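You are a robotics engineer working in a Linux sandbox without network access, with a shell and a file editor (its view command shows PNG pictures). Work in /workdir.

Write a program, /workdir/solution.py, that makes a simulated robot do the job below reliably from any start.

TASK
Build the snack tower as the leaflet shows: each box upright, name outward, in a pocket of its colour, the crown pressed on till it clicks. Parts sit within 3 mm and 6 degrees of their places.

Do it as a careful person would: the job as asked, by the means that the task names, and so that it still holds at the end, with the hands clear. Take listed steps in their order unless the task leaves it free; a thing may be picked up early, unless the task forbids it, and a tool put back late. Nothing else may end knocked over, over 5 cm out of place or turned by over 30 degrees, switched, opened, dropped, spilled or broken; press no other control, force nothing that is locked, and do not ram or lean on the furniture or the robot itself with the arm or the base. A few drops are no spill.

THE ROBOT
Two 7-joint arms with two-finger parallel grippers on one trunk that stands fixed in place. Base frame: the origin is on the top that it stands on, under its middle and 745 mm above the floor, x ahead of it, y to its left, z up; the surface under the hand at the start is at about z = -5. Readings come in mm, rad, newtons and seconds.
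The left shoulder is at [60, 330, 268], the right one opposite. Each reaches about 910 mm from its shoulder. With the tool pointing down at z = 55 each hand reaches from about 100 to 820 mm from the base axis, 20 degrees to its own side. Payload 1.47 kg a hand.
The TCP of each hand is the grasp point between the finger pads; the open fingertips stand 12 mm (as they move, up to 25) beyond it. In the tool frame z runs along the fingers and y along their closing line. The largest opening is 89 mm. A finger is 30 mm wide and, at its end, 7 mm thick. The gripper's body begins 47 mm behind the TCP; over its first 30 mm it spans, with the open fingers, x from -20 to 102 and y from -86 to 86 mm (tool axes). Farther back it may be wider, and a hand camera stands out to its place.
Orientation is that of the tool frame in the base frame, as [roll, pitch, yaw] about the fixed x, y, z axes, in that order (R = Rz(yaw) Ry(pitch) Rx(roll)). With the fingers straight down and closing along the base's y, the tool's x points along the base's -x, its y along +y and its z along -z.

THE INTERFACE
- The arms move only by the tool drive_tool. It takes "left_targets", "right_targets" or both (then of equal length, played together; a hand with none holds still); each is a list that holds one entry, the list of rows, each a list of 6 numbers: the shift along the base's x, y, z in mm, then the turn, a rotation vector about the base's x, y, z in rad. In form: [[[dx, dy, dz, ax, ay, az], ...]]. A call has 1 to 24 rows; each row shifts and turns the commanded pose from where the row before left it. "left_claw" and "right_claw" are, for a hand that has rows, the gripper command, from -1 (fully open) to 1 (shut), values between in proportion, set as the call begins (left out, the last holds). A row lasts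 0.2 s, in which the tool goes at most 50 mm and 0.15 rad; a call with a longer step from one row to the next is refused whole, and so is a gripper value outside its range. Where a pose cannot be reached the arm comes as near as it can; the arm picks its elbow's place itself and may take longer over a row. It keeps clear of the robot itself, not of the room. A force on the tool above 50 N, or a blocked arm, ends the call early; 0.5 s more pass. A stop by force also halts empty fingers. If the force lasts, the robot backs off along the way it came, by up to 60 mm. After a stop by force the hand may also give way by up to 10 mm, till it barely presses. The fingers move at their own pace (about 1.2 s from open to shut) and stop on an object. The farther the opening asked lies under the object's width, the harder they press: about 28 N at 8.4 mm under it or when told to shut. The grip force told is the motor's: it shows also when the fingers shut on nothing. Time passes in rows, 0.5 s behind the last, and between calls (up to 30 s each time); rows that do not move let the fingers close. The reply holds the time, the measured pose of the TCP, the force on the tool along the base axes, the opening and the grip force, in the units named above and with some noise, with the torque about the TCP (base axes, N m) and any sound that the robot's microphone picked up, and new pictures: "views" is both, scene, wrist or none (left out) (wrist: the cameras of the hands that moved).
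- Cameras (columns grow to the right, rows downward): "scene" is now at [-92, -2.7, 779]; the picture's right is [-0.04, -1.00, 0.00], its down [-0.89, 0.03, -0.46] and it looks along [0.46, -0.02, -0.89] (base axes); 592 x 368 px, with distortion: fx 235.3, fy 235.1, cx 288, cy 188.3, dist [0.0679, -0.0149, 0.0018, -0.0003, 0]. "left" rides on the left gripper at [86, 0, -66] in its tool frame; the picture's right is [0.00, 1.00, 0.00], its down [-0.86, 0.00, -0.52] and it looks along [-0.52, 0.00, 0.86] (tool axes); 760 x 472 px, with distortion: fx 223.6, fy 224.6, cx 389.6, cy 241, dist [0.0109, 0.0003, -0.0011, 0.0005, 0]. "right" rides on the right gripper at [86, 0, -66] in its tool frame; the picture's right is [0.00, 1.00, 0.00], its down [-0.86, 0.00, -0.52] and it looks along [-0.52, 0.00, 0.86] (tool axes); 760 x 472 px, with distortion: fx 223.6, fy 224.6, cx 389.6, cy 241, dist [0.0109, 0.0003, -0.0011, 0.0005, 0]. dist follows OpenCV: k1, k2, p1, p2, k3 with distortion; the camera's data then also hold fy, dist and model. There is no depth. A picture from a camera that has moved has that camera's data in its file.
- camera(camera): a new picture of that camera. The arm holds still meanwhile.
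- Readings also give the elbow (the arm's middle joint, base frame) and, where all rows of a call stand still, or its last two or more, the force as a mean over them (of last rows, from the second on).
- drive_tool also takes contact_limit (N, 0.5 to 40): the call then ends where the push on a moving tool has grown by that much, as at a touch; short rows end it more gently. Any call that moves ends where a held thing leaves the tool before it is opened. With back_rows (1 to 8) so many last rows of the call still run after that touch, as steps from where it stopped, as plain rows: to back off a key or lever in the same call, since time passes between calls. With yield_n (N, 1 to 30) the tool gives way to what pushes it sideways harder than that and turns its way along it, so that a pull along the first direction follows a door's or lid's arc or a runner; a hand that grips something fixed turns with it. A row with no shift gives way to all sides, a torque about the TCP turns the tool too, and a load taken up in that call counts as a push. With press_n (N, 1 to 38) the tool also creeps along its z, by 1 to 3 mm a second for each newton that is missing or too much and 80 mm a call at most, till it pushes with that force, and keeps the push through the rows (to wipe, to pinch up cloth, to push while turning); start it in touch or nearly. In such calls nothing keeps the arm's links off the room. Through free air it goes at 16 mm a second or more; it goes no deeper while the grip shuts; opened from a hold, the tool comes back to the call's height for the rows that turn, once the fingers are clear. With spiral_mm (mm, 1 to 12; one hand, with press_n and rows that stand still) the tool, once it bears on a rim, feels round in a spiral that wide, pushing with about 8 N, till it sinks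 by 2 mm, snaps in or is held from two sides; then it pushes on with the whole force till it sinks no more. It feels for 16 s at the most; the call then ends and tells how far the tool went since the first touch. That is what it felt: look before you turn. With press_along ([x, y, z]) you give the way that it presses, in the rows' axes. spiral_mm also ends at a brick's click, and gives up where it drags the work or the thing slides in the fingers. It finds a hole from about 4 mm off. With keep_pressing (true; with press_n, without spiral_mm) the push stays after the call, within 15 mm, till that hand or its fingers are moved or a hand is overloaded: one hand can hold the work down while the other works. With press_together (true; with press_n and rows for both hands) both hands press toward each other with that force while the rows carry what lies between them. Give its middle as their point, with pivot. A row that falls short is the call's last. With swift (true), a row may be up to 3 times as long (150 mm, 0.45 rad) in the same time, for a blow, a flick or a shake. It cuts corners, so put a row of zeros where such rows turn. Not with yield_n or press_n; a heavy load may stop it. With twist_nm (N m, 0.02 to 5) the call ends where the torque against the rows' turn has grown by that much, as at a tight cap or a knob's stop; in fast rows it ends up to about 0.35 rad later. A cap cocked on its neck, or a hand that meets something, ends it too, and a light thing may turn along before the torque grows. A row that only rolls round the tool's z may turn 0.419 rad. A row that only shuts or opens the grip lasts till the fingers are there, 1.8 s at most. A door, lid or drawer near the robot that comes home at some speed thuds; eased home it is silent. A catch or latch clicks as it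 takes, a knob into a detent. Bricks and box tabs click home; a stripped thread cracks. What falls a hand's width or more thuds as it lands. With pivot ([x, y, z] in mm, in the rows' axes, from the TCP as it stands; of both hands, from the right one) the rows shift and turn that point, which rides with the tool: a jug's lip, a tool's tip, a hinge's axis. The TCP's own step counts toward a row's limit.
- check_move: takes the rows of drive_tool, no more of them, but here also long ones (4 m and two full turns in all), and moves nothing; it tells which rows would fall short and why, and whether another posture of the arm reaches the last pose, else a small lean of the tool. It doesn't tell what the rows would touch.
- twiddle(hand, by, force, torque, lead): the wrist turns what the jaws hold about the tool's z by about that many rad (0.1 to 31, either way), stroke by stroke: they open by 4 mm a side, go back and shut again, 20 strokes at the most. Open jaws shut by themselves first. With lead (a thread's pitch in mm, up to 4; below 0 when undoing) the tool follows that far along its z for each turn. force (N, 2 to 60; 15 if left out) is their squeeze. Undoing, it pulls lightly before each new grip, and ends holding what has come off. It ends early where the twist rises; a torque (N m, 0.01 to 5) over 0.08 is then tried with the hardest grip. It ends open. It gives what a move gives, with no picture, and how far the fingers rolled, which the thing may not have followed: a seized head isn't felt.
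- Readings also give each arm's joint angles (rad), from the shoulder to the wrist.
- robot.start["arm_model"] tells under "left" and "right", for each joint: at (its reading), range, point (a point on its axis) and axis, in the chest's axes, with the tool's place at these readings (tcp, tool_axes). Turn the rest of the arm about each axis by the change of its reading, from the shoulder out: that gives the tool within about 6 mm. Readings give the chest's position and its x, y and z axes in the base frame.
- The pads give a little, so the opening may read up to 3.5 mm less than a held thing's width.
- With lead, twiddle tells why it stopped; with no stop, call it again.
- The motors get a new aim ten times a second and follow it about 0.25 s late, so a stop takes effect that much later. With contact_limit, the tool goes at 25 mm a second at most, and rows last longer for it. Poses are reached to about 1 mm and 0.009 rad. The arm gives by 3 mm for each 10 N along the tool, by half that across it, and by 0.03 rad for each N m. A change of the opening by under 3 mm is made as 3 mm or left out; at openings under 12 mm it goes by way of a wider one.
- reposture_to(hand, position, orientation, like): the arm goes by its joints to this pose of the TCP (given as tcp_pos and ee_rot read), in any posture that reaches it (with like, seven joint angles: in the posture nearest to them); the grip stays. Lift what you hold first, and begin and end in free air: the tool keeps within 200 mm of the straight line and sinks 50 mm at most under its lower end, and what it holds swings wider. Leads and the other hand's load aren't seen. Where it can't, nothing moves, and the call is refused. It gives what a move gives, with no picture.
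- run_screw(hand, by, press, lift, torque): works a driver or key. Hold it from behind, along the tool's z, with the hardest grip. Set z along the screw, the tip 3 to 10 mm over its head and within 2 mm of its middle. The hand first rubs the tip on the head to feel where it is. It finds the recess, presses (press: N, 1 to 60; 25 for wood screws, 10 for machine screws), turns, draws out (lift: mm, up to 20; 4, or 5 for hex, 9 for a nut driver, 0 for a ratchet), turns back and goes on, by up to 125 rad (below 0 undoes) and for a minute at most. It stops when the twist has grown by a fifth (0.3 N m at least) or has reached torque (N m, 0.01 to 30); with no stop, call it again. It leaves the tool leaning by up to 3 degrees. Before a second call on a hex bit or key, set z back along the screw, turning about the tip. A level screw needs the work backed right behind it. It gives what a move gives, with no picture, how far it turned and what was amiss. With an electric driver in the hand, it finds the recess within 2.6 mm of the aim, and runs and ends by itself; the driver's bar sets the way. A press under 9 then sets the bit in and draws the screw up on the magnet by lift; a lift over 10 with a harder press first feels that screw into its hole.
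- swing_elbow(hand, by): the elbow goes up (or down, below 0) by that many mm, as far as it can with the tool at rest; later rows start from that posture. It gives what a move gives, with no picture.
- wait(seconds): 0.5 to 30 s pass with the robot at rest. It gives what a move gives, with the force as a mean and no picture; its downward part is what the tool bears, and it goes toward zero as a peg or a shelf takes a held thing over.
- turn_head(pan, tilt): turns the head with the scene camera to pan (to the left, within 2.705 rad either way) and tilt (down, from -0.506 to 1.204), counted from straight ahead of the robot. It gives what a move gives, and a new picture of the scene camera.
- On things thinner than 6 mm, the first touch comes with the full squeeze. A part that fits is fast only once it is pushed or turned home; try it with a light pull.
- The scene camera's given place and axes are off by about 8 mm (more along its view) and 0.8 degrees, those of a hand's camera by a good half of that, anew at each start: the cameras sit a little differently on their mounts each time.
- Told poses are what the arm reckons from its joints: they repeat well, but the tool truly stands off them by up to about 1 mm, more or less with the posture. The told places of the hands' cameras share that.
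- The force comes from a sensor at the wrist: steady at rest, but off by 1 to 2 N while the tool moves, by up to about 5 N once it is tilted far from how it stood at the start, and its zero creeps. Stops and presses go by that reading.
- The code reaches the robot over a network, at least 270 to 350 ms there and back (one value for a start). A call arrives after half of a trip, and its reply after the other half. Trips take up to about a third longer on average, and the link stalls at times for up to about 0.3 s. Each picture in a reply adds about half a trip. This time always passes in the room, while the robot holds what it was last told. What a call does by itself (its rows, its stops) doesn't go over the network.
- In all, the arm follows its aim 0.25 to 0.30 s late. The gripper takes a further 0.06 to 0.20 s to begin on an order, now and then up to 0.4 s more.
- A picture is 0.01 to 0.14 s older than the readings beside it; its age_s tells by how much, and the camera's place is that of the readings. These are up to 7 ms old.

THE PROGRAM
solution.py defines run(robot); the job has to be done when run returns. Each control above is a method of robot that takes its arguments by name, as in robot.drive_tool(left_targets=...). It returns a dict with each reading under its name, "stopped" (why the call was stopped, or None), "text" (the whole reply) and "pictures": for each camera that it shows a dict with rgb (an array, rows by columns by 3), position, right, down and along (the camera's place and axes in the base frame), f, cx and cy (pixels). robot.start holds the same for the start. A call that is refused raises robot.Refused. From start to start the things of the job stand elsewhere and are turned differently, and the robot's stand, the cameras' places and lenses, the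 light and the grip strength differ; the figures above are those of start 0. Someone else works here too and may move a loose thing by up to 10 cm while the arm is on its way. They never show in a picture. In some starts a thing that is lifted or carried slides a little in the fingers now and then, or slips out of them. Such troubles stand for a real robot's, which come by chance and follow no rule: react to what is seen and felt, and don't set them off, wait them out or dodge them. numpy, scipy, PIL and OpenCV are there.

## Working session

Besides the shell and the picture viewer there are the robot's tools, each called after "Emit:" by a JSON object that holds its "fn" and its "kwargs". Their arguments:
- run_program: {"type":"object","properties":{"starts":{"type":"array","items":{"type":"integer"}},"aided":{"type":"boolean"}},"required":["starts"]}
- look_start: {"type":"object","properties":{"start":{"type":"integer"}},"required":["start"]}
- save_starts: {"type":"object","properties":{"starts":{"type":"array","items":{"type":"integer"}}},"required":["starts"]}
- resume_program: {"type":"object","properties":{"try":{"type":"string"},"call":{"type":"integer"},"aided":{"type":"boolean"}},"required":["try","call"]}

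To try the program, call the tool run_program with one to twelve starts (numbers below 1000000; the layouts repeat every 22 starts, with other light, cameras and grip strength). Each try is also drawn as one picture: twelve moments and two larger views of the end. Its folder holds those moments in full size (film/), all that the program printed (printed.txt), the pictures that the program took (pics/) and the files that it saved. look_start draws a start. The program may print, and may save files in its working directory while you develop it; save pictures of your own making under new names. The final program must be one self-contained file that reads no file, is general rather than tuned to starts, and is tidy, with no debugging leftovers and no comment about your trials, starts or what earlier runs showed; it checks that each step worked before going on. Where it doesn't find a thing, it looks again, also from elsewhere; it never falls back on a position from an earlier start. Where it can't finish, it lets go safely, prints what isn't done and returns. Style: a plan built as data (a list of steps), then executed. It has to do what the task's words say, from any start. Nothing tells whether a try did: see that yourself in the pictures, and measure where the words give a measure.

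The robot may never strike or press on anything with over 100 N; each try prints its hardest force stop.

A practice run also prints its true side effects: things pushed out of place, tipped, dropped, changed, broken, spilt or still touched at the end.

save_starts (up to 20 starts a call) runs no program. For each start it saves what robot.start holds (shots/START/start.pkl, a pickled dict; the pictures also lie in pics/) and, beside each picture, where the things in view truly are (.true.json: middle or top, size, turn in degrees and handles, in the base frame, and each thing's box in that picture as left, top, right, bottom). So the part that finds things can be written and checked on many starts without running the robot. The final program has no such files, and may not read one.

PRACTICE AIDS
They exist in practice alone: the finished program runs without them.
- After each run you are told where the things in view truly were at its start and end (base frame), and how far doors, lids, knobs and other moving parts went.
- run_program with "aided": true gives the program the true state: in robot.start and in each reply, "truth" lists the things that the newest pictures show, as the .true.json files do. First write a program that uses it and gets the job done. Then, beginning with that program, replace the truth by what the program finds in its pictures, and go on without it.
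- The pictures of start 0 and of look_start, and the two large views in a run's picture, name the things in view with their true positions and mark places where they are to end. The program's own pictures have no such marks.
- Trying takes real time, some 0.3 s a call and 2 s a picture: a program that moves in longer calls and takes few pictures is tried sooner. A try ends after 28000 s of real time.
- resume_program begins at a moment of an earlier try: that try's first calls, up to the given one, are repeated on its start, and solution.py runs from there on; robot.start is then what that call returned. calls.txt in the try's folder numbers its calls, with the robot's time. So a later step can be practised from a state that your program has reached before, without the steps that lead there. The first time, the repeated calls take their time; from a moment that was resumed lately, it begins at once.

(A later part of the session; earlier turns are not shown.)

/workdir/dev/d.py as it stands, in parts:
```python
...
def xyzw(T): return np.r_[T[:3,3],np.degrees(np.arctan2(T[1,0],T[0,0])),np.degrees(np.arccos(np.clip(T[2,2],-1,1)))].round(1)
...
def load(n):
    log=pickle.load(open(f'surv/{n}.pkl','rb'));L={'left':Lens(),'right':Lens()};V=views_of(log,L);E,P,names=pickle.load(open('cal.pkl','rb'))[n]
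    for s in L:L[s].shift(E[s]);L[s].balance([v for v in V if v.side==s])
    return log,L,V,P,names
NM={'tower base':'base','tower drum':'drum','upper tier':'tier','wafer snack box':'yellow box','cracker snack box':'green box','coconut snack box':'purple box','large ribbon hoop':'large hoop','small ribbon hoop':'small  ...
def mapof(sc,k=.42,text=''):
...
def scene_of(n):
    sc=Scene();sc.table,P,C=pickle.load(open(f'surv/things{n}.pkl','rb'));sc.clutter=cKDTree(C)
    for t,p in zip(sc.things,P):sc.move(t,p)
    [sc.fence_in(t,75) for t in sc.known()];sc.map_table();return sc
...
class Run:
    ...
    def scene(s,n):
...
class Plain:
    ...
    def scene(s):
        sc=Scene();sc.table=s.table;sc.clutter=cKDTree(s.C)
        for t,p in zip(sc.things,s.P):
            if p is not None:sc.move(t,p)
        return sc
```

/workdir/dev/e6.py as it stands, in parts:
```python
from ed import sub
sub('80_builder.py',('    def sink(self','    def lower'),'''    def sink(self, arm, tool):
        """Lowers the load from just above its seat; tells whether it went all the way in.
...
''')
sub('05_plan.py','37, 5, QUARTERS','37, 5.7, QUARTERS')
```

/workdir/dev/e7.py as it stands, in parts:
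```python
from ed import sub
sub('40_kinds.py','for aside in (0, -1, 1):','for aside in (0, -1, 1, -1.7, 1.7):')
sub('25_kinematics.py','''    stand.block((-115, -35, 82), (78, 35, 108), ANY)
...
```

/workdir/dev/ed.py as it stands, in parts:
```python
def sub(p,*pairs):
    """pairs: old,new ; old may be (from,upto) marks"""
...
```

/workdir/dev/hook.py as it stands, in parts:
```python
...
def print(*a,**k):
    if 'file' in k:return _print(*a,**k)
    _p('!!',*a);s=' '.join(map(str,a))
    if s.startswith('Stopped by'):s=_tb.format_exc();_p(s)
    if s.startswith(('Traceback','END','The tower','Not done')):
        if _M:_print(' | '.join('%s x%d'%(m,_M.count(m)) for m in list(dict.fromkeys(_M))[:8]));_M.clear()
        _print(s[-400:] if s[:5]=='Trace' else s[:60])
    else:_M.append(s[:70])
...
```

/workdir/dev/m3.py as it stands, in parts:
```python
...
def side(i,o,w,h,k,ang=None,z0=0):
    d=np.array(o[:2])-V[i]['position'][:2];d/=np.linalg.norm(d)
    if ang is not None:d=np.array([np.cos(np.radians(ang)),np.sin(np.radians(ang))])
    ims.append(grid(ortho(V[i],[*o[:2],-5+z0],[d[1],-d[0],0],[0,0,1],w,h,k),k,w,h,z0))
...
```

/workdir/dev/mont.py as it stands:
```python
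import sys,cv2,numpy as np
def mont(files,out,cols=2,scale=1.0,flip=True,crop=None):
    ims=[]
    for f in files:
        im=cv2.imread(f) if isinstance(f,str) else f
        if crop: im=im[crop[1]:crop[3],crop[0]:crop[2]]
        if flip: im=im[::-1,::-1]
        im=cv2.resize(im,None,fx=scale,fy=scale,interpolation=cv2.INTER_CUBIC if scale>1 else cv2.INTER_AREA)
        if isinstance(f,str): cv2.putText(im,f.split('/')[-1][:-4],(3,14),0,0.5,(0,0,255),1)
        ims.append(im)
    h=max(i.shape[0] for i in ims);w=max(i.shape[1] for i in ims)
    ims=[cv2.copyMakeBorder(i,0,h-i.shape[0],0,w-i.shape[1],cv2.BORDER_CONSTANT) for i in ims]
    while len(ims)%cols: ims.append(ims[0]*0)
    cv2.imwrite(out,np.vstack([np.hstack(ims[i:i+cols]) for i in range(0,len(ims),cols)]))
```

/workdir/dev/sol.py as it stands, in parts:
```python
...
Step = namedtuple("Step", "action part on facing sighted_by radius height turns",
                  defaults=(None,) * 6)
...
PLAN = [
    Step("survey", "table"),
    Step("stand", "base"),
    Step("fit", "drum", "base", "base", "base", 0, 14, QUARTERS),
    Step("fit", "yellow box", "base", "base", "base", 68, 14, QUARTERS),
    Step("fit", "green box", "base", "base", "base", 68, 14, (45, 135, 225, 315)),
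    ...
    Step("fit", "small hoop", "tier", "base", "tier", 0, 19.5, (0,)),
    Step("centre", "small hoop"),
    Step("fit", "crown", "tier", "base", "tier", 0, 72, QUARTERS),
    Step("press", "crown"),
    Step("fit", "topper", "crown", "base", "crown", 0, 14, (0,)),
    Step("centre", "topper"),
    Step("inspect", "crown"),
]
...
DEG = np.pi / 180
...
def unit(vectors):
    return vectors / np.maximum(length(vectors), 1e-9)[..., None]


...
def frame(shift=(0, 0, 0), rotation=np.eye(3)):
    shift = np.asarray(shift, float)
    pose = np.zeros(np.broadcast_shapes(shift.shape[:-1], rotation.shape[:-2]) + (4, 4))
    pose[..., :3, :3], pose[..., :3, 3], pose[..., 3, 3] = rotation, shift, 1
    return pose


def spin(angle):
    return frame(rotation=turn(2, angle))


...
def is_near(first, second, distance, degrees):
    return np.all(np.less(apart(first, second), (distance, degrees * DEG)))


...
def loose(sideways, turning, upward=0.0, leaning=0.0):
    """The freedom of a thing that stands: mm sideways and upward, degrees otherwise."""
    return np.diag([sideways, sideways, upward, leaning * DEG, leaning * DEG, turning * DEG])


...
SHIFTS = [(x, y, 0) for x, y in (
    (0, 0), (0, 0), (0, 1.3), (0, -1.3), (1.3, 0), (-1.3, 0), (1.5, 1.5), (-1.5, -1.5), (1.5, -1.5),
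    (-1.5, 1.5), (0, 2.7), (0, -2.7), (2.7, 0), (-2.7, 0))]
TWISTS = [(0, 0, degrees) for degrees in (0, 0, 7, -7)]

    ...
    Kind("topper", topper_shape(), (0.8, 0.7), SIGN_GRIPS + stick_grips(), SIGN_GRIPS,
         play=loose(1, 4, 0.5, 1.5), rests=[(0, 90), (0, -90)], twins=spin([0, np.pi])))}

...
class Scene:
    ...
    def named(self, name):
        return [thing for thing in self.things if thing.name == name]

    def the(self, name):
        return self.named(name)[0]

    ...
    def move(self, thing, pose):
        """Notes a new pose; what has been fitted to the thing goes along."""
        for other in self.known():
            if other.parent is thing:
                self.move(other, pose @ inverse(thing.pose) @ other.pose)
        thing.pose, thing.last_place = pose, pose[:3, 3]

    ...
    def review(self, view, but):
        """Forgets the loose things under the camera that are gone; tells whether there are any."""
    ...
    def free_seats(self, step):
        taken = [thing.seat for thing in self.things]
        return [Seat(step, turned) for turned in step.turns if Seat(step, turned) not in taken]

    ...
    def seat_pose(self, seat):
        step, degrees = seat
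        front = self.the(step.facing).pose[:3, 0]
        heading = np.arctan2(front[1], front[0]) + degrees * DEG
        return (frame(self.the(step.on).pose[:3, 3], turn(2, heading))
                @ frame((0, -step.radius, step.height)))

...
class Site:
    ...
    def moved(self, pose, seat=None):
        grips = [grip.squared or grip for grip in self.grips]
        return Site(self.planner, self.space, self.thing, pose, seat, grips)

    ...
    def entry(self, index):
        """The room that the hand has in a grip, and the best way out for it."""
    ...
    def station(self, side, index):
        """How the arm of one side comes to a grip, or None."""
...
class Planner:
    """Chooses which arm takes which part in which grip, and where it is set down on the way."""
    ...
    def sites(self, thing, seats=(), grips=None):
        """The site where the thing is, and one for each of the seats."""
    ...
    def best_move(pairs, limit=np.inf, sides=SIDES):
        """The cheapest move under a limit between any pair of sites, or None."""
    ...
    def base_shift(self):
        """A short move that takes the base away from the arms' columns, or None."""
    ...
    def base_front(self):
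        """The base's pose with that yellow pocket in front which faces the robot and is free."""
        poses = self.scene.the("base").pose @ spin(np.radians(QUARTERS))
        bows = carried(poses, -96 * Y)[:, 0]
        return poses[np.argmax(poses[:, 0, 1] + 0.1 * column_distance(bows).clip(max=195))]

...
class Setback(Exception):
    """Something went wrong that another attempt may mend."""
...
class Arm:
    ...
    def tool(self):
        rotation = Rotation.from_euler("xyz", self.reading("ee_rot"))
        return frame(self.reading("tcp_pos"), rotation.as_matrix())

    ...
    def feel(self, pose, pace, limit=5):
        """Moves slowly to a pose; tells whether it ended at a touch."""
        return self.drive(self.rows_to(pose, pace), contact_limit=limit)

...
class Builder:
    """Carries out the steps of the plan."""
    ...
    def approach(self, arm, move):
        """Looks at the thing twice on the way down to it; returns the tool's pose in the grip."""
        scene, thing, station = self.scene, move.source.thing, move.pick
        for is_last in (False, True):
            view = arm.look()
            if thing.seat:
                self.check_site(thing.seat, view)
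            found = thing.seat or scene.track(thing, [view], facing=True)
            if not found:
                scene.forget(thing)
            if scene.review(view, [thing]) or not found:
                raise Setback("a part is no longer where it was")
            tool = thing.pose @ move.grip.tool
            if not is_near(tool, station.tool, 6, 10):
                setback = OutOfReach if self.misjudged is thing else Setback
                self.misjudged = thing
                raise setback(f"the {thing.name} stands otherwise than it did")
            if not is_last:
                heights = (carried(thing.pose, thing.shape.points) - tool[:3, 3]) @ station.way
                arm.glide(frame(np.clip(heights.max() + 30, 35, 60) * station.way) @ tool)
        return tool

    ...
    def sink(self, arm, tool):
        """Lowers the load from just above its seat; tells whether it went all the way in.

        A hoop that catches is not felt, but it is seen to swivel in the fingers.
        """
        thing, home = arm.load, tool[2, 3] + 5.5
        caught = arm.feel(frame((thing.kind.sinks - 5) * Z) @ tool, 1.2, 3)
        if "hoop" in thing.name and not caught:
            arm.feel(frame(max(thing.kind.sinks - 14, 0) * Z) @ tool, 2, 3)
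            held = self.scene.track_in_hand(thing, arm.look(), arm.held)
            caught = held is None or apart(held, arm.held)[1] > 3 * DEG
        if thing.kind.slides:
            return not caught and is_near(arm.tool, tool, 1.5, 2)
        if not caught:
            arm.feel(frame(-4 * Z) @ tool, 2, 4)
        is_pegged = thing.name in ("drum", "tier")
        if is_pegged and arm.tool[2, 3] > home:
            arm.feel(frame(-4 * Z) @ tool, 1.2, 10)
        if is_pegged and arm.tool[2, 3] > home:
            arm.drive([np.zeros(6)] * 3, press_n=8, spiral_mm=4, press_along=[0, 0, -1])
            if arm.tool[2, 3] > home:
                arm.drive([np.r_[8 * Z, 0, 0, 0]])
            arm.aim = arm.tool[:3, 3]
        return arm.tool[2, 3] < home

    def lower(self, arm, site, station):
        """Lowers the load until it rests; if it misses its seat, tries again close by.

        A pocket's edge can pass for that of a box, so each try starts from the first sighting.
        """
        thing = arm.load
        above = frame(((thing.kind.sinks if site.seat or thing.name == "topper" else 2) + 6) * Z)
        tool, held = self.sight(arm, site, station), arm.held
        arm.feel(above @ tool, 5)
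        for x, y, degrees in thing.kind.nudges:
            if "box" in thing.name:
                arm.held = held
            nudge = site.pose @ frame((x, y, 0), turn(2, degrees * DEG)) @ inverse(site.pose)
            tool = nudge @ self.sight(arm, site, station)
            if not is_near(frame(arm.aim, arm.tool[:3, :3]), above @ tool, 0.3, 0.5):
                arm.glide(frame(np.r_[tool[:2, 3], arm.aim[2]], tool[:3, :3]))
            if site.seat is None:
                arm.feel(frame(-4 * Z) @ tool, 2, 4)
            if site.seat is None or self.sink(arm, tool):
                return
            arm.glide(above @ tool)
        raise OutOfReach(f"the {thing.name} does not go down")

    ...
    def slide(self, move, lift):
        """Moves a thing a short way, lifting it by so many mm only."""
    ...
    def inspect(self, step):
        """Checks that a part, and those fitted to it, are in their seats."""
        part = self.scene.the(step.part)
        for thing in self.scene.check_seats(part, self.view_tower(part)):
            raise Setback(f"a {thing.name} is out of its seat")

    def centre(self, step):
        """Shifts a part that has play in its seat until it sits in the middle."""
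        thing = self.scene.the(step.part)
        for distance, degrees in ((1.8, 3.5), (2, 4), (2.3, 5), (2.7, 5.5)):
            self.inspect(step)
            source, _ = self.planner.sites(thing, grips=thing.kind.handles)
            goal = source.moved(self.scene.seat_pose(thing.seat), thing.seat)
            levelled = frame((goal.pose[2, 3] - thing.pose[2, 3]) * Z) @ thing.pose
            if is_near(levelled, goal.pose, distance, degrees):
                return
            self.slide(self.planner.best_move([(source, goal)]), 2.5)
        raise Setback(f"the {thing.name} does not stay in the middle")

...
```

View /tmp/a.png

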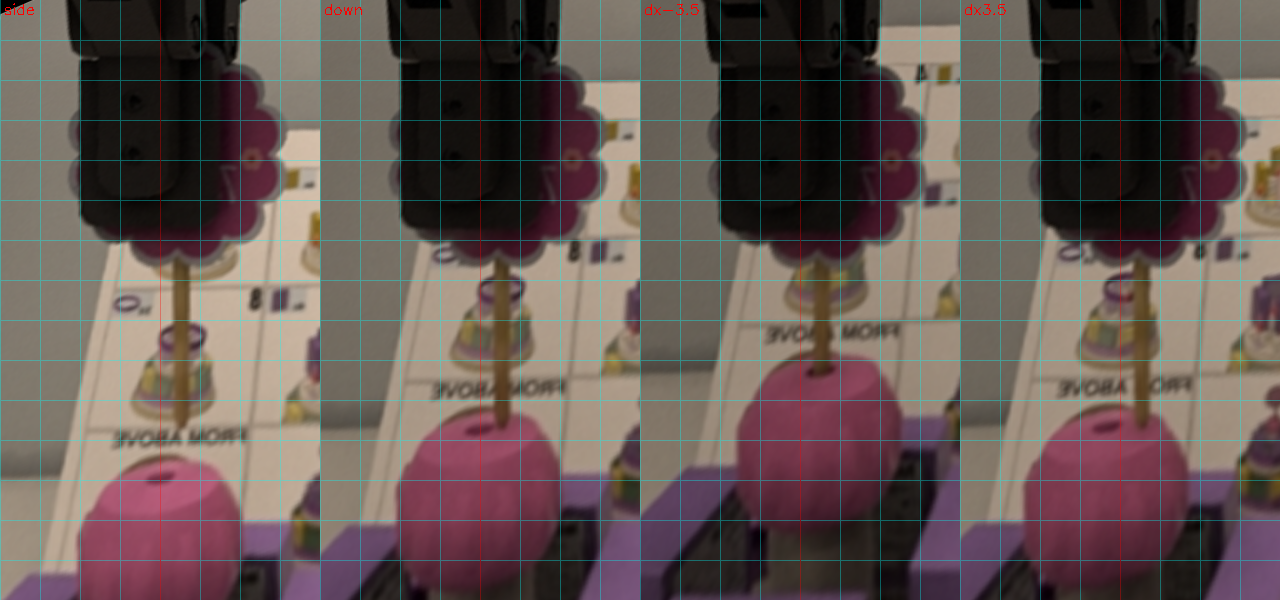

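```bash
cd /workdir && for r in 036_start101 036_start102 036_start103; do echo == $r; grep -n "STEP.*fit topper" -A16 runs/$r/trace.txt | cut -c1-170; done; cat > dev/t142.py <<'E'
from d import *
import glob
for d_ in sorted(glob.glob('../runs/03[3467]_*')):
    if not os.path.exists(d_+'/log.pkl'):continue
    L=pickle.load(open(d_+'/log.pkl','rb'));S=L['states'];ks=sorted(S)
    if len(ks)<3:continue
    st=S[ks[1]];h,t=st['things'][-2]['pose'],st['things'][-1]['pose']
    if h is None or t is None:continue
    tr=[(i,a,b,v) for v in L['views'] for (i,a,b) in v.get('tracked',[]) if i==len(st['things'])-1 and v['by']=='approach'][:2]
    print(d_[8:],'holder z %.1f'%(h[2,3]-st['table']),'tip',(t[:3,3]-h[:3,3]).round(1),'lean %.1f'%xyzw(t)[4],'| appr',[(b[:3,3]-h[:3,3]).round(1).tolist()+[xyzw(b)[4].item()] for _,_,b,_ in tr])
E
cd dev; python t142.py
```

```text
== 036_start101
309:STEP call 521 t1106 fit topper
310-MOVE call 521 t1106 topper left 0 c0 w5 g0 lean 3/0 [536.5  53.7   2.8] [339.4 -80.8 169.9]
311-   track topper [135] OK m1.78 q0.78 s1.31 w93 n39 [ 0.1 -1.2 -0.  -0.2 -0.2  0.1]
312-   track topper [136] OK m1.77 q0.93 s1.21 w140 n39 [-0.1  0.5 -0.  -0.3  0.4 -0.1]
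313-   feel (5,) False [-0.4  0.3 -0.5 -0.2  0.   0.3] [-0.1  0.7 -0.2]
314-   held gap 5.2 F 26.4 [-0.1  0.  -0.4  0.   0.   0. ]
315-   track topper [137] OK m1.85 q1.06 s1.22 w142 n42 [-0.2 -0.3 -1.9  0.2  0.6  0.1]
316-   track crown [137] OK m1.80 q1.05 s1.17 w742 n55 [ 0.2  0.6 -0.1  0.   0.   0. ] off [ 0.2  0.2  0.9  0.  -0.  -0.1]
317-   feel (5,) False [-0.9  0.8 -0.9  0.1 -0.1 -0.2] [ 0.1  0.3 -0.1]
318-   track topper [138] OK m1.49 q0.44 s1.22 w136 n42 [-0.1  0.3  0.1 -0.3 -0.3  0. ]
319-   track crown [138] OK m1.79 q1.08 s1.15 w967 n45 [ 0.2 -0.2  0.3 -0.   0.  -0. ] off [ 0.   0.1  0.7  0.  -0.  -0.1]
320-   feel (1.2, 3) False [-0.7  0.6  0.4 -0.1 -0.  -0.2] [0.  0.2 1.4]
321-   feel (2, 4) True [-0.6  0.5 16.4 -0.1  0.1 -0.2] [0.  0.2 0.7]
322-   track topper [139] OK m1.43 q0.41 s1.19 w141 n42 [ 0.  -0.2 -0.2  0.2 -0.   0.1]
323-   track crown [139] OK m1.79 q1.07 s1.15 w1011 n45 [-0.1 -0.2  0.   0.   0.   0. ] off [ 0.1 -0.1  0.7  0.  -0.  -0.1]
324-   feel (1.2, 3) False [-0.4  0.6  0.5  0.1  0.1  0. ] [0.1 0.3 0.5]
325-   feel (2, 4) True [-0.4  0.5 16.5  0.1  0.1  0. ] [0.  0.5 0.2]
== 036_start102
343:STEP call 573 t1173 fit topper
344-MOVE call 573 t1173 topper right 0 c0 w5 g0 lean 3/0 [406.9 -53.7   3.7] [ 299.5 -273.3  170.6]
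345-   track topper [153] OK m1.62 q0.72 s1.19 w91 n38 [ 0.1 -0.1  0.   0.2 -0.3  0.1]
346-   track topper [154] OK m1.36 q0.44 s1.09 w132 n37 [-0.  -0.9 -0.   0.8  0.1 -0. ]
347-   feel (5,) False [-0.5  0.4 -0.5 -0.1  0.2 -0. ] [ 0.  -0.8  1.4]
348-   held gap 5.2 F 26.2 [-0.2  0.  -0.4  0.   0.   0. ]
349-   track topper [155] OK m1.86 q1.02 s1.25 w156 n42 [-0.   0.4 -1.8 -0.3  0.7 -0.1]
350-   track crown [155] OK m1.71 q1.06 s1.08 w773 n55 [ 0.4  0.1 -0.1  0.   0.   0. ] off [ 0.   0.   1.  -0.   0.  -0.4]
351-   feel (5,) False [-0.3 -0.4 -0.6  0.1  0.1  0.2] [-0.3 -1.1  0.8]
352-   track topper [156] OK m1.56 q0.58 s1.21 w156 n42 [ 0.3  0.1 -0.1 -0.1  0.2 -0. ]
353-   track crown [156] OK m1.61 q1.07 s0.97 w987 n46 [0.2 0.1 0.  0.  0.  0. ] off [-0.2  0.1  1.  -0.   0.  -0.4]
354-   feel (1.2, 3) True [ 0.2 -0.1  0.9 -0.1 -0.2  0.2] [-0.5 -1.   1.4]
355-   track topper [157] OK m1.58 q0.58 s1.23 w161 n42 [ 0.2  0.2  0.2 -0.1  0.1 -0.1]
356-   track crown [157] OK m1.62 q1.07 s0.98 w964 n46 [ 0.1  0.3 -0.   0.   0.   0. ] off [-0.3  0.3  1.  -0.   0.  -0.4]
357-   feel (1.2, 3) False [ 0.2 -0.5  0.8  0.1 -0.  -0.1] [-0.4 -0.9  1.9]
358-   feel (2, 4) True [ 0.2 -0.5 16.8  0.1 -0.   0. ] [-0.6 -0.7  1.8]
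359-   track topper [158] OK m1.41 q0.32 s1.22 w179 n42 [ 5.6 -0.5 -2.1  0.4  5.5 -0. ]
== 036_start103
297:STEP call 502 t1085 fit topper
298-MOVE call 502 t1085 topper right 0 c0 w5 g0 lean 2/0 [476.  185.9   1.4] [318.9 -85.2 168.6]
299-   track topper [130] OK m1.66 q0.86 s1.14 w83 n38 [ 0.1  0.2  0.  -0.1 -0.4  0.1]
300-   track topper [131] OK m1.92 q1.05 s1.29 w129 n35 [ 0.  -0.4 -0.   0.3 -0.   0. ]
301-   feel (5,) False [0.1 0.4 0.3 0.1 0.  0.3] [ 0.1 -0.9 -0.2]
302-   held gap 5.3 F 25.6 [-0.3  0.   0.3  0.   0.   0. ]
303-   track topper [132] OK m1.78 q1.01 s1.18 w153 n38 [-0.6 -0.5 -1.1  0.4  0.1  0. ]
304-   track crown [132] OK m1.77 q1.05 s1.14 w725 n55 [ 0.7 -0.1  0.1  0.   0.   0. ] off [-0.9 -0.4  0.7  0.   0.  -0.4]
305-   feel (5,) False [ 0.8  0.5  0.1  0.3 -0.2  0.2] [ 0.1 -0.5  0. ]
306-   track topper [133] OK m1.51 q0.49 s1.21 w150 n38 [-0.4 -0.1  1.   0.1 -0.8 -0. ]
307-   track crown [133] OK m1.80 q1.08 s1.16 w1015 n46 [0.3 0.5 0.1 0.  0.  0. ] off [-1.2  0.1  0.6  0.   0.  -0.4]
308-   feel (1.2, 3) False [ 0.4  0.1  0.1 -0.   0.2 -0.1] [ 0.2 -1.3  0.3]
309-   feel (2, 4) True [ 0.9 -0.1  3.3 -0.   0.2 -0.1] [-0.3 -1.2  0.5]
310-   track crown [134] OK m1.61 q0.98 s1.03 w606 n35 [-0.  -0.4 -0.1  0.   0.   0. ] off [-1.2 -0.4  0.8  0.   0.  -0.4]
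311-STEP call 522 t1121 centre topper
312-   track base [135, 136, 137] OK m1.21 q0.52 s0.90 w7319 n1426 [ 0.  -0.1 -0.3  0.   0.  -0.1]
313-   track topper [135, 136, 137] OK m1.55 q0.62 s1.18 w1262 n199 [-0.2 -0.1  0.7 -2.3 -0.7  0.3] off [ 0.2  0.  -0.7  2.3  0.6 -0.3]
033_start66 holder z -0.6 tip [ 0.3 -0.5 12. ] lean 2.3 | appr [[0.6, -0.4, 12.0, 2.2], [0.3, -0.4, 12.0, 1.8]]
033_start67 holder z -0.9 tip [ 0.3 -0.3 12. ] lean 2.2 | appr [[-0.5, 0.1, 12.0, 1.7], [-0.4, 0.3, 11.9, 1.7]]
033_start68 holder z -0.5 tip [ 0.3  0.3 12. ] lean 1.9 | appr [[0.4, 0.2, 12.0, 1.6], [0.3, 0.2, 12.0, 1.3]]
033_start69 holder z -0.9 tip [-0.   0.2 12. ] lean 1.8 | appr [[-0.1, 0.2, 12.0, 1.9], [-0.4, 0.4, 12.0, 1.7]]
033_start70 holder z 0.1 tip [ 0.5 -0.5 12. ] lean 2.1 | appr [[-0.4, 0.4, 12.0, 1.5], [-0.9, 0.8, 11.9, 1.4]]
033_start71 holder z 0.4 tip [ 0.8  0.5 12. ] lean 2.5 | appr [[0.7, 0.8, 12.0, 2.8], [0.8, 0.7, 12.0, 2.6]]
033_start72 holder z -0.4 tip [ 1.1 -0.3 12. ] lean 2.5 | appr [[1.3, -0.3, 12.0, 2.2], [1.9, -0.3, 12.0, 2.6]]
033_start73 holder z -0.0 tip [ 0.2 -0.1 12. ] lean 2.5 | appr [[-0.3, 0.1, 12.0, 1.9], [-0.3, 0.0, 12.0, 1.5]]
033_start74 holder z -0.5 tip [ 0.2  0.3 12. ] lean 2.1 | appr [[-0.1, 0.3, 12.0, 2.3], [-0.3, 0.3, 12.0, 2.0]]
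033_start75 holder z -0.3 tip [ 0.4  0.2 12. ] lean 2.2 | appr [[0.2, 0.1, 12.0, 2.6], [-0.5, -0.3, 12.0, 1.9]]
033_start76 holder z -0.2 tip [ 0.5  0.4 12. ] lean 2.3 | appr [[0.4, 0.5, 12.0, 2.5], [0.8, 0.5, 12.0, 2.8]]
033_start77 holder z -0.1 tip [ 0.3 -0.2 12. ] lean 2.0 | appr [[-0.3, -0.2, 12.0, 2.0], [-0.5, -0.3, 12.0, 1.5]]
034_start108 holder z 0.4 tip [ 0.1  0.1 12. ] lean 2.2 | appr [[-0.3, 0.1, 12.0, 1.6], [-0.3, 0.2, 12.0, 1.8]]
034_start78 holder z -0.3 tip [ 0.2  0.1 12. ] lean 2.2 | appr [[-1.1, 0.7, 12.0, 1.8], [-1.1, 0.7, 12.0, 1.5]]
034_start79 holder z -1.5 tip [ 0.4  0.3 12. ] lean 2.4 | appr []
034_start80 holder z -0.4 tip [ 0.3  0.  12. ] lean 2.2 | appr [[1.0, -0.0, 12.0, 2.9], [-0.1, 0.0, 12.0, 1.8]]
034_start81 holder z -0.2 tip [-0.   0.2 12. ] lean 2.0 | appr [[-0.7, 0.6, 12.0, 1.9], [-1.1, 0.6, 12.0, 1.3]]
034_start82 holder z -0.6 tip [ 0.4  0.4 12. ] lean 2.5 | appr [[0.2, 0.6, 12.0, 2.1], [-0.5, 0.8, 12.0, 1.8]]
034_start83 holder z -0.8 tip [ 0.4  0.3 12. ] lean 2.1 | appr [[0.7, 0.2, 12.0, 2.0], [0.4, 0.0, 12.0, 2.0]]
034_start84 holder z -0.6 tip [ 0.2  0.2 12. ] lean 2.0 | appr [[0.5, 0.2, 12.0, 1.8], [0.1, 0.3, 12.0, 1.6]]
034_start85 holder z 0.4 tip [ 0.2  0.2 12. ] lean 2.5 | appr [[-0.1, 0.2, 12.0, 2.4], [-0.0, 0.0, 12.0, 2.7]]
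034_start86 holder z -0.8 tip [ 0.1 -0.3 12. ] lean 2.5 | appr [[0.4, -0.2, 12.0, 2.6], [-0.4, -0.6, 12.0, 2.2]]
034_start87 holder z -1.0 tip [-0.1 -0.3 12. ] lean 2.2 | appr [[-0.7, -0.2, 12.0, 2.1], [-0.9, -0.3, 12.0, 1.7]]
034_start95 holder z -0.8 tip [-0.   0.1 12. ] lean 2.2 | appr [[-0.2, 0.1, 12.0, 1.8], [-0.6, 0.2, 12.0, 1.9]]
036_start101 holder z -0.4 tip [ 0.4  0.3 12. ] lean 2.5 | appr [[-0.7, 0.4, 12.0, 2.7], [-0.2, 0.3, 12.0, 3.1]]
036_start102 holder z -0.2 tip [ 0.9 -0.2 12. ] lean 2.7 | appr [[0.9, -0.1, 12.0, 2.5], [0.0, -0.0, 12.0, 1.7]]
036_start103 holder z -1.1 tip [ 0.2  0.1 12. ] lean 1.9 | appr [[0.4, 0.1, 12.0, 2.1], [0.1, 0.2, 12.0, 1.8]]
036_start104 holder z -0.4 tip [ 0.5  0.2 12. ] lean 2.1 | appr [[0.8, 0.1, 12.0, 1.8], [0.6, 0.2, 12.0, 1.7]]
036_start105 holder z -0.6 tip [ 0.6  0.6 12. ] lean 2.3 | appr [[0.5, 0.6, 12.0, 2.4], [-0.0, 0.5, 12.0, 2.0]]
036_start106 holder z -0.3 tip [ 0.6  0.2 12. ] lean 2.4 | appr [[0.5, 0.3, 12.0, 2.4], [0.2, 0.2, 12.0, 2.2]]
036_start107 holder z -0.6 tip [ 0.9  0.8 12. ] lean 2.8 | appr [[0.8, 0.9, 12.0, 2.4], [0.5, 0.8, 12.0, 2.0]]
036_start109 holder z -0.4 tip [ 0.6  0.4 12. ] lean 1.9 | appr [[-0.2, 0.5, 12.0, 2.0], [-0.7, 0.3, 12.0, 1.4]]
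036_start110 holder z -0.8 tip [ 0.4 -0.6 12. ] lean 2.3 | appr [[0.4, -0.5, 12.1, 2.6], [0.2, -0.6, 12.1, 2.1]]
036_start111 holder z -0.1 tip [ 0.3  0.1 12. ] lean 1.9 | appr [[0.1, 0.5, 12.0, 1.8], [-0.2, 0.7, 12.0, 1.4]]
036_start112 holder z -0.8 tip [ 0.6  0.1 12. ] lean 2.3 | appr [[0.6, -0.0, 12.0, 1.7], [0.5, -0.1, 12.0, 1.6]]
036_start79 holder z -1.5 tip [ 0.4  0.2 12. ] lean 2.2 | appr [[-0.5, 0.0, 12.0, 2.4], [-0.5, -0.1, 12.1, 2.1]]
037_start113 holder z 0.0 tip [ 0.7  0.1 12. ] lean 2.3 | appr [[0.4, 0.4, 12.0, 2.5], [0.1, 0.6, 12.0, 1.8]]
037_start114 holder z -0.4 tip [ 0.3 -0.4 12. ] lean 2.2 | appr [[0.2, -0.3, 12.0, 1.9], [0.1, -0.3, 12.0, 1.7]]
037_start115 holder z -0.8 tip [ 0.3  0.1 12. ] lean 1.9 | appr [[0.1, 0.1, 12.0, 1.9], [0.4, 0.0, 12.0, 1.9]]
037_start116 holder z -0.3 tip [ 0.5  0.1 12. ] lean 2.4 | appr [[0.7, 0.1, 12.0, 2.4], [0.8, 0.0, 12.0, 2.4]]
037_start118 holder z -0.4 tip [ 0.3  0.4 12. ] lean 2.3 | appr [[-0.9, 0.7, 12.0, 2.1], [-1.2, 0.6, 12.0, 1.5]]
037_start119 holder z -1.0 tip [ 0.3  0.4 12. ] lean 2.2 | appr [[-1.0, -0.4, 12.0, 1.3], [-0.9, -0.3, 12.0, 1.0]]
037_start120 holder z -0.4 tip [ 0.2  0.3 12. ] lean 2.0 | appr [[-0.2, 0.5, 12.0, 1.7], [-0.1, 0.4, 12.0, 1.8]]
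037_start121 holder z -0.2 tip [ 0.8 -0.2 12. ] lean 2.1 | appr [[-0.2, -0.1, 12.0, 1.9], [-0.7, -0.2, 12.0, 1.3]]
037_start122 holder z -0.7 tip [ 0.3  0.2 12. ] lean 2.0 | appr [[0.8, 0.1, 12.0, 2.6], [-0.4, 0.4, 12.0, 1.6]]
037_start123 holder z -0.9 tip [-0.1  0.1 12. ] lean 2.1 | appr [[-0.0, 0.1, 12.0, 1.4], [0.6, 0.1, 12.0, 1.6]]
037_start124 holder z -0.4 tip [ 0.4 -0.3 12. ] lean 2.2 | appr [[-0.3, -0.0, 12.0, 1.6], [0.2, -0.1, 12.0, 1.6]]
```

```bash
cd /workdir; cat dev/p1.py dev/p1all.sh dev/ed.py; cat dev/miss.py dev/drop.py
```

```text
from d import *
def desc(m):
    ln=lambda s:round(np.degrees(np.arccos(-s.tool[2,2].clip(-1,1))));i=[g is m.grip for g in m.source.grips].index(True)
    return '%s %s%s c%.0f w%d g%d lean %d/%d room %.0f/%.0f'%(m.source.thing.name[:7],m.side[0],'' if m.goal.seat else ' RELAY',m.cost,m.grip.width,m.grip.cost,ln(m.pick),ln(m.place),m.source.entry(i)[0],m.goal.entry(i)[0])
_fr=find_route;TT=[]
def find_route(*a):
    t=time.time();r=_fr(*a);TT.append(time.time()-t);return r
for n in map(int,sys.argv[1:]):
    sc=scene_of(n);pl=Planner(sc);t0=time.time();o=[];b=sc.the('base');sides='';q=dict.fromkeys(SIDES,PARKED);vias=0
    m=pl.base_shift()
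    if m:o.append('SHIFT %d'%apart(b.pose,m.goal.pose)[0]);sc.move(b,m.goal.pose)
    sc.move(b,pl.base_front())
    for st in PLAN:
        if st.action!='fit':continue
        for it in range(10):
            th=[t for t in sc.named(st.part) if t.parent is None]
            if not th:break
            seats=sc.free_seats(st)
            m=pl.next_move(th,seats)
            if m is None:
                o.append('FAIL %s %s'%(st.part,th[0].pose[:2,3].round()));t=th[0];sc.move(t,sc.seat_pose(seats[0]));t.parent=sc.the(st.on);t.seat=seats[0];continue
            t=m.source.thing;sides+=m.side[0]
            hand=hand_balls(round(m.pick.opening))
            r1=find_route(Space(sc),m.side,q[m.side],m.pick.joints,hand,IDLE_BALLS[m.side])
            r2=find_route(Space(sc,[t]),m.side,m.pick.joints,m.place.joints,np.r_[hand,carried_balls(inverse(m.grip.tool),t.shape.beads)],IDLE_BALLS[m.side]);q=dict.fromkeys(SIDES,PARKED);q[m.side]=m.place.joints
            if r1 is None or r2 is None:o.append('NOROUTE %s %d %s %s %s'%(desc(m),r1 is None,m.pick.joints,m.place.joints,xyzw(t.pose)))
            else: vias+=len(r1)+len(r2)-2
            if m.cost>14 or not m.goal.seat:o.append(desc(m))
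            sc.move(t,m.goal.pose)
            if m.goal.seat:t.parent=sc.the(st.on);t.seat=m.goal.seat
    print(n,'%d/%.1f/%d'%(time.time()-t0,max(TT[-36:]),vias),sides,vias,' | '.join(o),flush=True)
export OMP_NUM_THREADS=1
python p1.py 0 1 2 3 4 5 6 7 8 9 > /tmp/p1a.txt 2>&1 &
python p1.py 10 11 12 13 14 15 16 17 18 19 20 21 > /tmp/p1b.txt 2>&1; wait
cat /tmp/p1a.txt /tmp/p1b.txt | python -c "
import sys,re
for l in sys.stdin:
    p=l.strip().split(' ',4);print(p[:2],len(p[2]),[x for x in (p[4] if len(p)>4 else '').split(' | ') if 'FAIL' in x or 'NOROUTE' in x or re.search(r' c([3-9]\d|2[5-9]|\d\d\d) ',x) or 'small' in x])"
def sub(p,*pairs):
    """pairs: old,new ; old may be (from,upto) marks"""
    p=p if p[0]=='/' else '/workdir/src/'+p;s=open(p).read()
    for a,b in zip(pairs[::2],pairs[1::2]):
        if isinstance(a,tuple):
            i=s.index(a[0]);j=s.index(a[1],i+1) if a[1] else len(s);s=s[:i]+b+s[j:]
        else:
            assert s.count(a)==1,(a,s.count(a));s=s.replace(a,b)
    open(p,'w').write(s)

# ---- dev: emulated misses of the seat
_MS=dict(off={},rng=None)
_sight0,_put1=Builder.sight,Builder.put
def _sight(self,arm,site,station):
    tool=_sight0(self,arm,site,station)
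    return frame(_MS['off'].get(arm.load.name,0*Z))@tool if site.seat else tool
def _putm(self,arm,site,station):
    if _MS['rng'] is None:_MS['rng']=np.random.default_rng(int(abs(sum(self.rig.robot.start['left_tcp_pos'])*10)+abs(self.rig.robot.start['right_tcp_pos'][0]*1000)))
    name,rng=arm.load.name,_MS['rng']
    if site.seat and name not in _MS['off']:
        _MS['off'][name]=(rng.random()<(1 if 'hoop' in name else .15 if 'box' in name else .35))*6.5*turn(2,rng.uniform(0,7))[:,0]
        if _MS['off'][name].any():print('MISS',name)
    try:_put1(self,arm,site,station)
    finally:
        if site.seat:_MS['off'][name]=0*Z
Builder.sight,Builder.put=_sight,_putm

# ---- dev: emulated slips
_DR=dict(seen=[],at=None,rng=None)
def _release(arm,way):
    _p('   DROP call',_N[0],arm.load.name,(arm.tool@arm.held)[:3,3],way)
    arm.drive([np.r_[way,0,0,0]]*2,**{arm.side+'_claw':float(np.clip(1-(arm.gap+22)/44.5,-1,1))})
_put0,_go0=Builder.put,Arm.go
def _put(self,arm,site,station):
    if _DR['rng'] is None:_DR['rng']=np.random.default_rng(int(abs(sum(self.rig.robot.start['left_tcp_pos'])*10)+abs(self.rig.robot.start['right_tcp_pos'][0]*1000))+SEED)
    t,rng=arm.load,_DR['rng']
    if t not in _DR['seen']:
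        _DR['seen'].append(t)
        if rng.random()<DROPS.get(t.name,0):
            if rng.random()<LIFT:
                arm.withdraw();_release(arm,5*Z)
            else:
                self.park(arm.other);_DR['at']=rng.uniform(.08,.6)
    _put0(self,arm,site,station)
def _go(self,joints):
    f=_DR['at']
    if f is None or not self.load:return _go0(self,joints)
    _DR['at']=None;q=self.joints;_go0(self,q+f*(joints-q))
    _release(self,20*unit(arm_at(self.side,q+(f+.05)*(joints-q))[0][:3,3]-arm_at(self.side,q+f*(joints-q))[0][:3,3]))
Builder.put,Arm.go=_put,_go
def _found(r,c,s,t,views,spots):
    _p('   SEARCH',t.name,[v.n for v in views],None if t.pose is None else (t.pose[:3,3],'up',t.pose[2,:3].round(2).tolist(),t.seat and t.seat.turned,t.faced))
_wrap(Scene,'search',_found)
```

```bash
cd /workdir/dev && cat > t143.py <<'E'
from d import *
for n in range(22):
    sc=scene_of(n);pl=Planner(sc);b=sc.the('base')
    m=pl.base_shift()
    if m:sc.move(b,m.goal.pose)
    sc.move(b,pl.base_front())
    for st in PLAN:
        if st.action=='fit':
            for t in sc.named(st.part):
                s=sc.free_seats(st)[0];sc.move(t,sc.seat_pose(s));t.parent=sc.the(st.on);t.seat=s
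    o=[]
    for name in('small hoop','large hoop'):
        t=sc.the(name);so,_=pl.sites(t,grips=t.kind.handles);m=pl.best_move([(so,so.moved(t.pose,t.seat))])
        if not m:o.append(name+' NONE');continue
        i=[g is m.grip for g in so.grips].index(True)
        o.append('%s %s c%.0f g%d lean %d room %.1f open %.0f'%(name[:5],m.side[0],m.cost,m.grip.cost,round(np.degrees(np.arccos(-m.pick.tool[2,2].clip(-1,1)))),so.entry(i)[0],m.pick.opening))
    print(n,b.pose[:2,3].round(),o)
E
OMP_NUM_THREADS=1 python t143.py; grep -n "def hoop_shape" -A22 ../src/20_shapes.py; grep -h "hoop.*off" ../runs/03[367]_*/trace.txt | awk '{print}' | tail -5; grep -c "^MOVE.*hoop" ../runs/03[3467]_*/trace.txt | awk -F: '{print $2}' | sort | uniq -c
```

```text
0 [294.   7.] ['small l c11 g3 lean 30 room 11.1 open 57', 'large l c11 g3 lean 30 room 13.2 open 71']
1 [ 321. -371.] ['small l c10 g3 lean 30 room 11.1 open 57', 'large l c9 g3 lean 30 room 13.2 open 71']
2 [ 391. -300.] ['small r c15 g6 lean 0 room 6.3 open 52', 'large hoop NONE']
3 [ 273. -115.] ['small r c13 g3 lean 30 room 11.1 open 57', 'large l c13 g9 lean 15 room 12.6 open 71']
4 [ 304. -350.] ['small r c10 g3 lean 30 room 11.1 open 57', 'large r c9 g3 lean 30 room 13.2 open 71']
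5 [ 326. -404.] ['small r c19 g6 lean 0 room 6.3 open 52', 'large hoop NONE']
6 [ 326. -225.] ['small l c12 g3 lean 30 room 11.1 open 57', 'large l c13 g9 lean 15 room 12.6 open 71']
7 [ 266. -408.] ['small r c10 g3 lean 30 room 11.1 open 57', 'large r c10 g3 lean 30 room 13.2 open 71']
8 [ 273. -228.] ['small l c15 g6 lean 0 room 6.3 open 52', 'large r c20 g3 lean 45 room 14.2 open 72']
9 [ 282. -333.] ['small r c10 g3 lean 30 room 11.1 open 57', 'large r c9 g3 lean 30 room 13.2 open 71']
10 [ 274. -297.] ['small r c14 g3 lean 30 room 11.1 open 57', 'large r c14 g3 lean 30 room 13.2 open 71']
11 [334.  -9.] ['small l c11 g3 lean 30 room 11.1 open 57', 'large l c11 g3 lean 30 room 13.2 open 71']
12 [ 295. -307.] ['small l c10 g3 lean 30 room 11.1 open 57', 'large l c10 g3 lean 30 room 13.2 open 71']
13 [343. -83.] ['small l c12 g3 lean 30 room 11.1 open 57', 'large l c11 g3 lean 30 room 13.2 open 71']
14 [ 298. -274.] ['small r c13 g3 lean 30 room 11.1 open 57', 'large r c13 g3 lean 30 room 13.2 open 71']
15 [329. -87.] ['small l c11 g3 lean 30 room 11.1 open 57', 'large l c10 g3 lean 30 room 13.2 open 71']
16 [ 298. -111.] ['small l c11 g3 lean 30 room 11.1 open 57', 'large l c10 g3 lean 30 room 13.2 open 71']
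17 [ 318. -303.] ['small l c10 g3 lean 30 room 11.1 open 57', 'large l c9 g3 lean 30 room 13.2 open 71']
18 [ 242. -159.] ['small l c11 g3 lean 30 room 11.1 open 57', 'large l c13 g9 lean 15 room 12.6 open 71']
19 [336.  -1.] ['small l c11 g3 lean 30 room 11.1 open 57', 'large l c11 g3 lean 30 room 13.2 open 71']
20 [285.  70.] ['small l c11 g3 lean 30 room 11.1 open 57', 'large l c12 g3 lean 30 room 13.2 open 71']
21 [331. -25.] ['small r c11 g3 lean 30 room 11.1 open 57', 'large l c11 g3 lean 30 room 13.2 open 71']
215:def hoop_shape(radius, bow):
216-    """A band with a fan of loops, the bow, which reaches so far from its knot."""
217-    shape, inner, top = Shape(), radius - 2, BAND_HEIGHT
218-    shape.lathe([(radius, 0.5), (radius, top), (inner, top), (inner, 0.5)], VIOLET)
219-    for ring in ((radius, top, 1, 0.4), (inner, top, -1, 0.4), (radius, 0.5, -1), (inner, 0.5, 1)):
220-        shape.circle(*ring)
221-    shape.rounds.append((radius - 1, 2, top, True))
222-    for half, low, high in ((0.95, 0.3, 1.05), (0.55, 1.05, 1.35)):
223-        shape.block((-half * bow, -radius - 11, low * bow), (half * bow, -radius - 2, high * bow),
224-                    VIOLET, edged=False)
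225-    return shape
226-
227-
228-def crown_shape():
229-    shape = Shape()
230-    shape.lathe([(5, 0), (16, 0), (18, 6), (19.3, 14), (18, 22), (14, 28.6), (3.2, 30.7)], MAGENTA)
231-    for ring in ((3.2, 30.7), (14, 28.6), (4.6, 0, 0, -1), (16, 0, 0, -1)):
232-        shape.circle(*ring)
233-    shape.rounds += [(18, 5, 22, False), (14, 0, 28.6, False)]
234-    return shape
235-
236-
237-def holder_shape():
   track small hoop [155, 156, 157] OK m1.29 q0.72 s0.85 w2970 n349 [  0.4   2.8  -0.8   0.3  -0.  -13. ] off [ 1.6  2.3  0.8 -0.2  0.2 13. ]
   track small hoop [161, 162, 163] OK m1.35 q0.85 s0.84 w3121 n353 [ 0.5 -1.1 -0.5 -0.4 -0.5 -2. ] off [-0.5  1.1  0.5 -0.6  0.   2. ]
   track large hoop [75, 76, 77] OK m1.25 q0.74 s0.81 w2540 n204 [ 0.3 -1.3  2.1  0.4 -0.3 -1.9] off [-0.8 -1.  -2.1 -0.5 -0.1  1.9]
   track small hoop [115, 116, 117] OK m1.39 q0.79 s0.92 w3207 n354 [ -2.8  -0.1  -0.7  -0.2   0.5 -13. ] off [ 1.5  2.4  0.7 -0.3  0.4 13. ]
   track small hoop [121, 122, 123] OK m1.49 q0.93 s0.93 w3068 n356 [ 0.5  0.9 -0.7  0.2  0.3 -3. ] off [-0.4  1.   0.7 -0.2  0.3  3. ]
      1 2
      1 20
     18 3
     18 4
      6 5
      2 6
      1 7
```

```bash
cd /workdir/dev && cat > /tmp/e.py <<'E'
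import sys;sys.path.insert(0,'/workdir/dev')
from ed import sub
sub('05_plan.py','''    Step("centre", "topper"),
''','''    Step("centre", "small hoop"),
    Step("centre", "large hoop"),
    Step("centre", "topper"),
''')
sub('40_kinds.py','''TWISTS = [''','''SWEEP = [(x, 0, 0) for x in (0, 0, 2.4, -2.4, 4.8, -4.8, 7.2, -7.2)] + SHIFTS[2:10]
TWISTS = [''','''         play=loose(1, 4, 0.5, 1.5), rests=[(0, 90), (0, -90)], twins=spin([0, np.pi])))}''',
'''         sinks=22, nudges=SWEEP, play=loose(1, 4, 0.5, 1.5), rests=[(0, 90), (0, -90)],
         twins=spin([0, np.pi])))}''')
sub('80_builder.py','''            if scene.review(view, [thing]) or not found:
                raise Setback("a part is no longer where it was")
            tool = thing.pose @ move.grip.tool
            if not is_near(tool, station.tool, 6, 10):
                setback = OutOfReach if self.misjudged is thing else Setback
                self.misjudged = thing
                raise setback(f"the {thing.name} stands otherwise than it did")
''','''            if scene.review(view, [thing]):
                raise Setback("a part is no longer where it was")
            if not found or not is_near(thing.pose @ move.grip.tool, station.tool, 6, 10):
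                setback = OutOfReach if self.misjudged is thing else Setback
                self.misjudged = thing
                raise setback(f"the {thing.name} does not stand as it did")
            tool = thing.pose @ move.grip.tool
''','''        A hoop that catches is not felt, but it is seen to swivel in the fingers.
        """
        thing, home = arm.load, tool[2, 3] + 5.5
''','''        A hoop that catches is not felt, but it is seen to swivel in the fingers.  The topper is
        seen edge on, so its height in them is known only roughly.
        """
        thing = arm.load
        home = tool[2, 3] + (8 if thing.name == "topper" else 5.5)
''','''        above = frame(((thing.kind.sinks if site.seat or thing.name == "topper" else 2) + 6) * Z)
''','''        goes_in = site.seat or thing.name == "topper" and site.pose[2, 2] > 0.9
        above = frame(((thing.kind.sinks if goes_in else 2) + 6) * Z)
''','''            if site.seat is None:
                arm.feel(frame(-4 * Z) @ tool, 2, 4)
            if site.seat is None or self.sink(arm, tool):''','''            if not goes_in:
                arm.feel(frame(-4 * Z) @ tool, 2, 4)
            if not goes_in or self.sink(arm, tool):''',
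'''            self.slide(self.planner.best_move([(source, goal)]), 2.5)
''','''            move = self.planner.best_move([(source, goal)])
            if move:
                self.slide(move, 2.5)
        self.planner.failures.clear()
''')
E
python /tmp/e.py; cat > late.py <<'E'

# ---- dev: forced late centring, topper slid along the camera's ray
_LT=dict(n=0)
_centre0,_appr0=Builder.centre,Builder.approach
def _centre(self,step):
    if step in self.done and step.part not in _LT:
        _LT[step.part]=1;thing=self.scene.the(step.part);self.inspect(step)
        source,_=self.planner.sites(thing,grips=thing.kind.handles)
        move=self.planner.best_move([(source,source.moved(self.scene.seat_pose(thing.seat)@spin(6*DEG),thing.seat))])
        if move:self.slide(move,2.5)
    _centre0(self,step)
def _appr(self,arm,move):
    tool=_appr0(self,arm,move);t=move.source.thing
    if t.name=='topper' and not t.seat and not _LT['n']:
        _LT['n']=1;d=(7,-7,5,-5)[int(abs(self.rig.robot.start['right_tcp_pos'][0]*10))%4];print('SLID',d)
        tool=tool@frame(d*unit(np.array([-86,0,120.])))
    return tool
Builder.centre,Builder.approach=_centre,_appr
E
cd ..; ./build.sh dev/hook.py dev/late.py; cd dev; python -c "
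from sol import *
print(spin(6*DEG).shape)"
```

```text
(4, 4)
```

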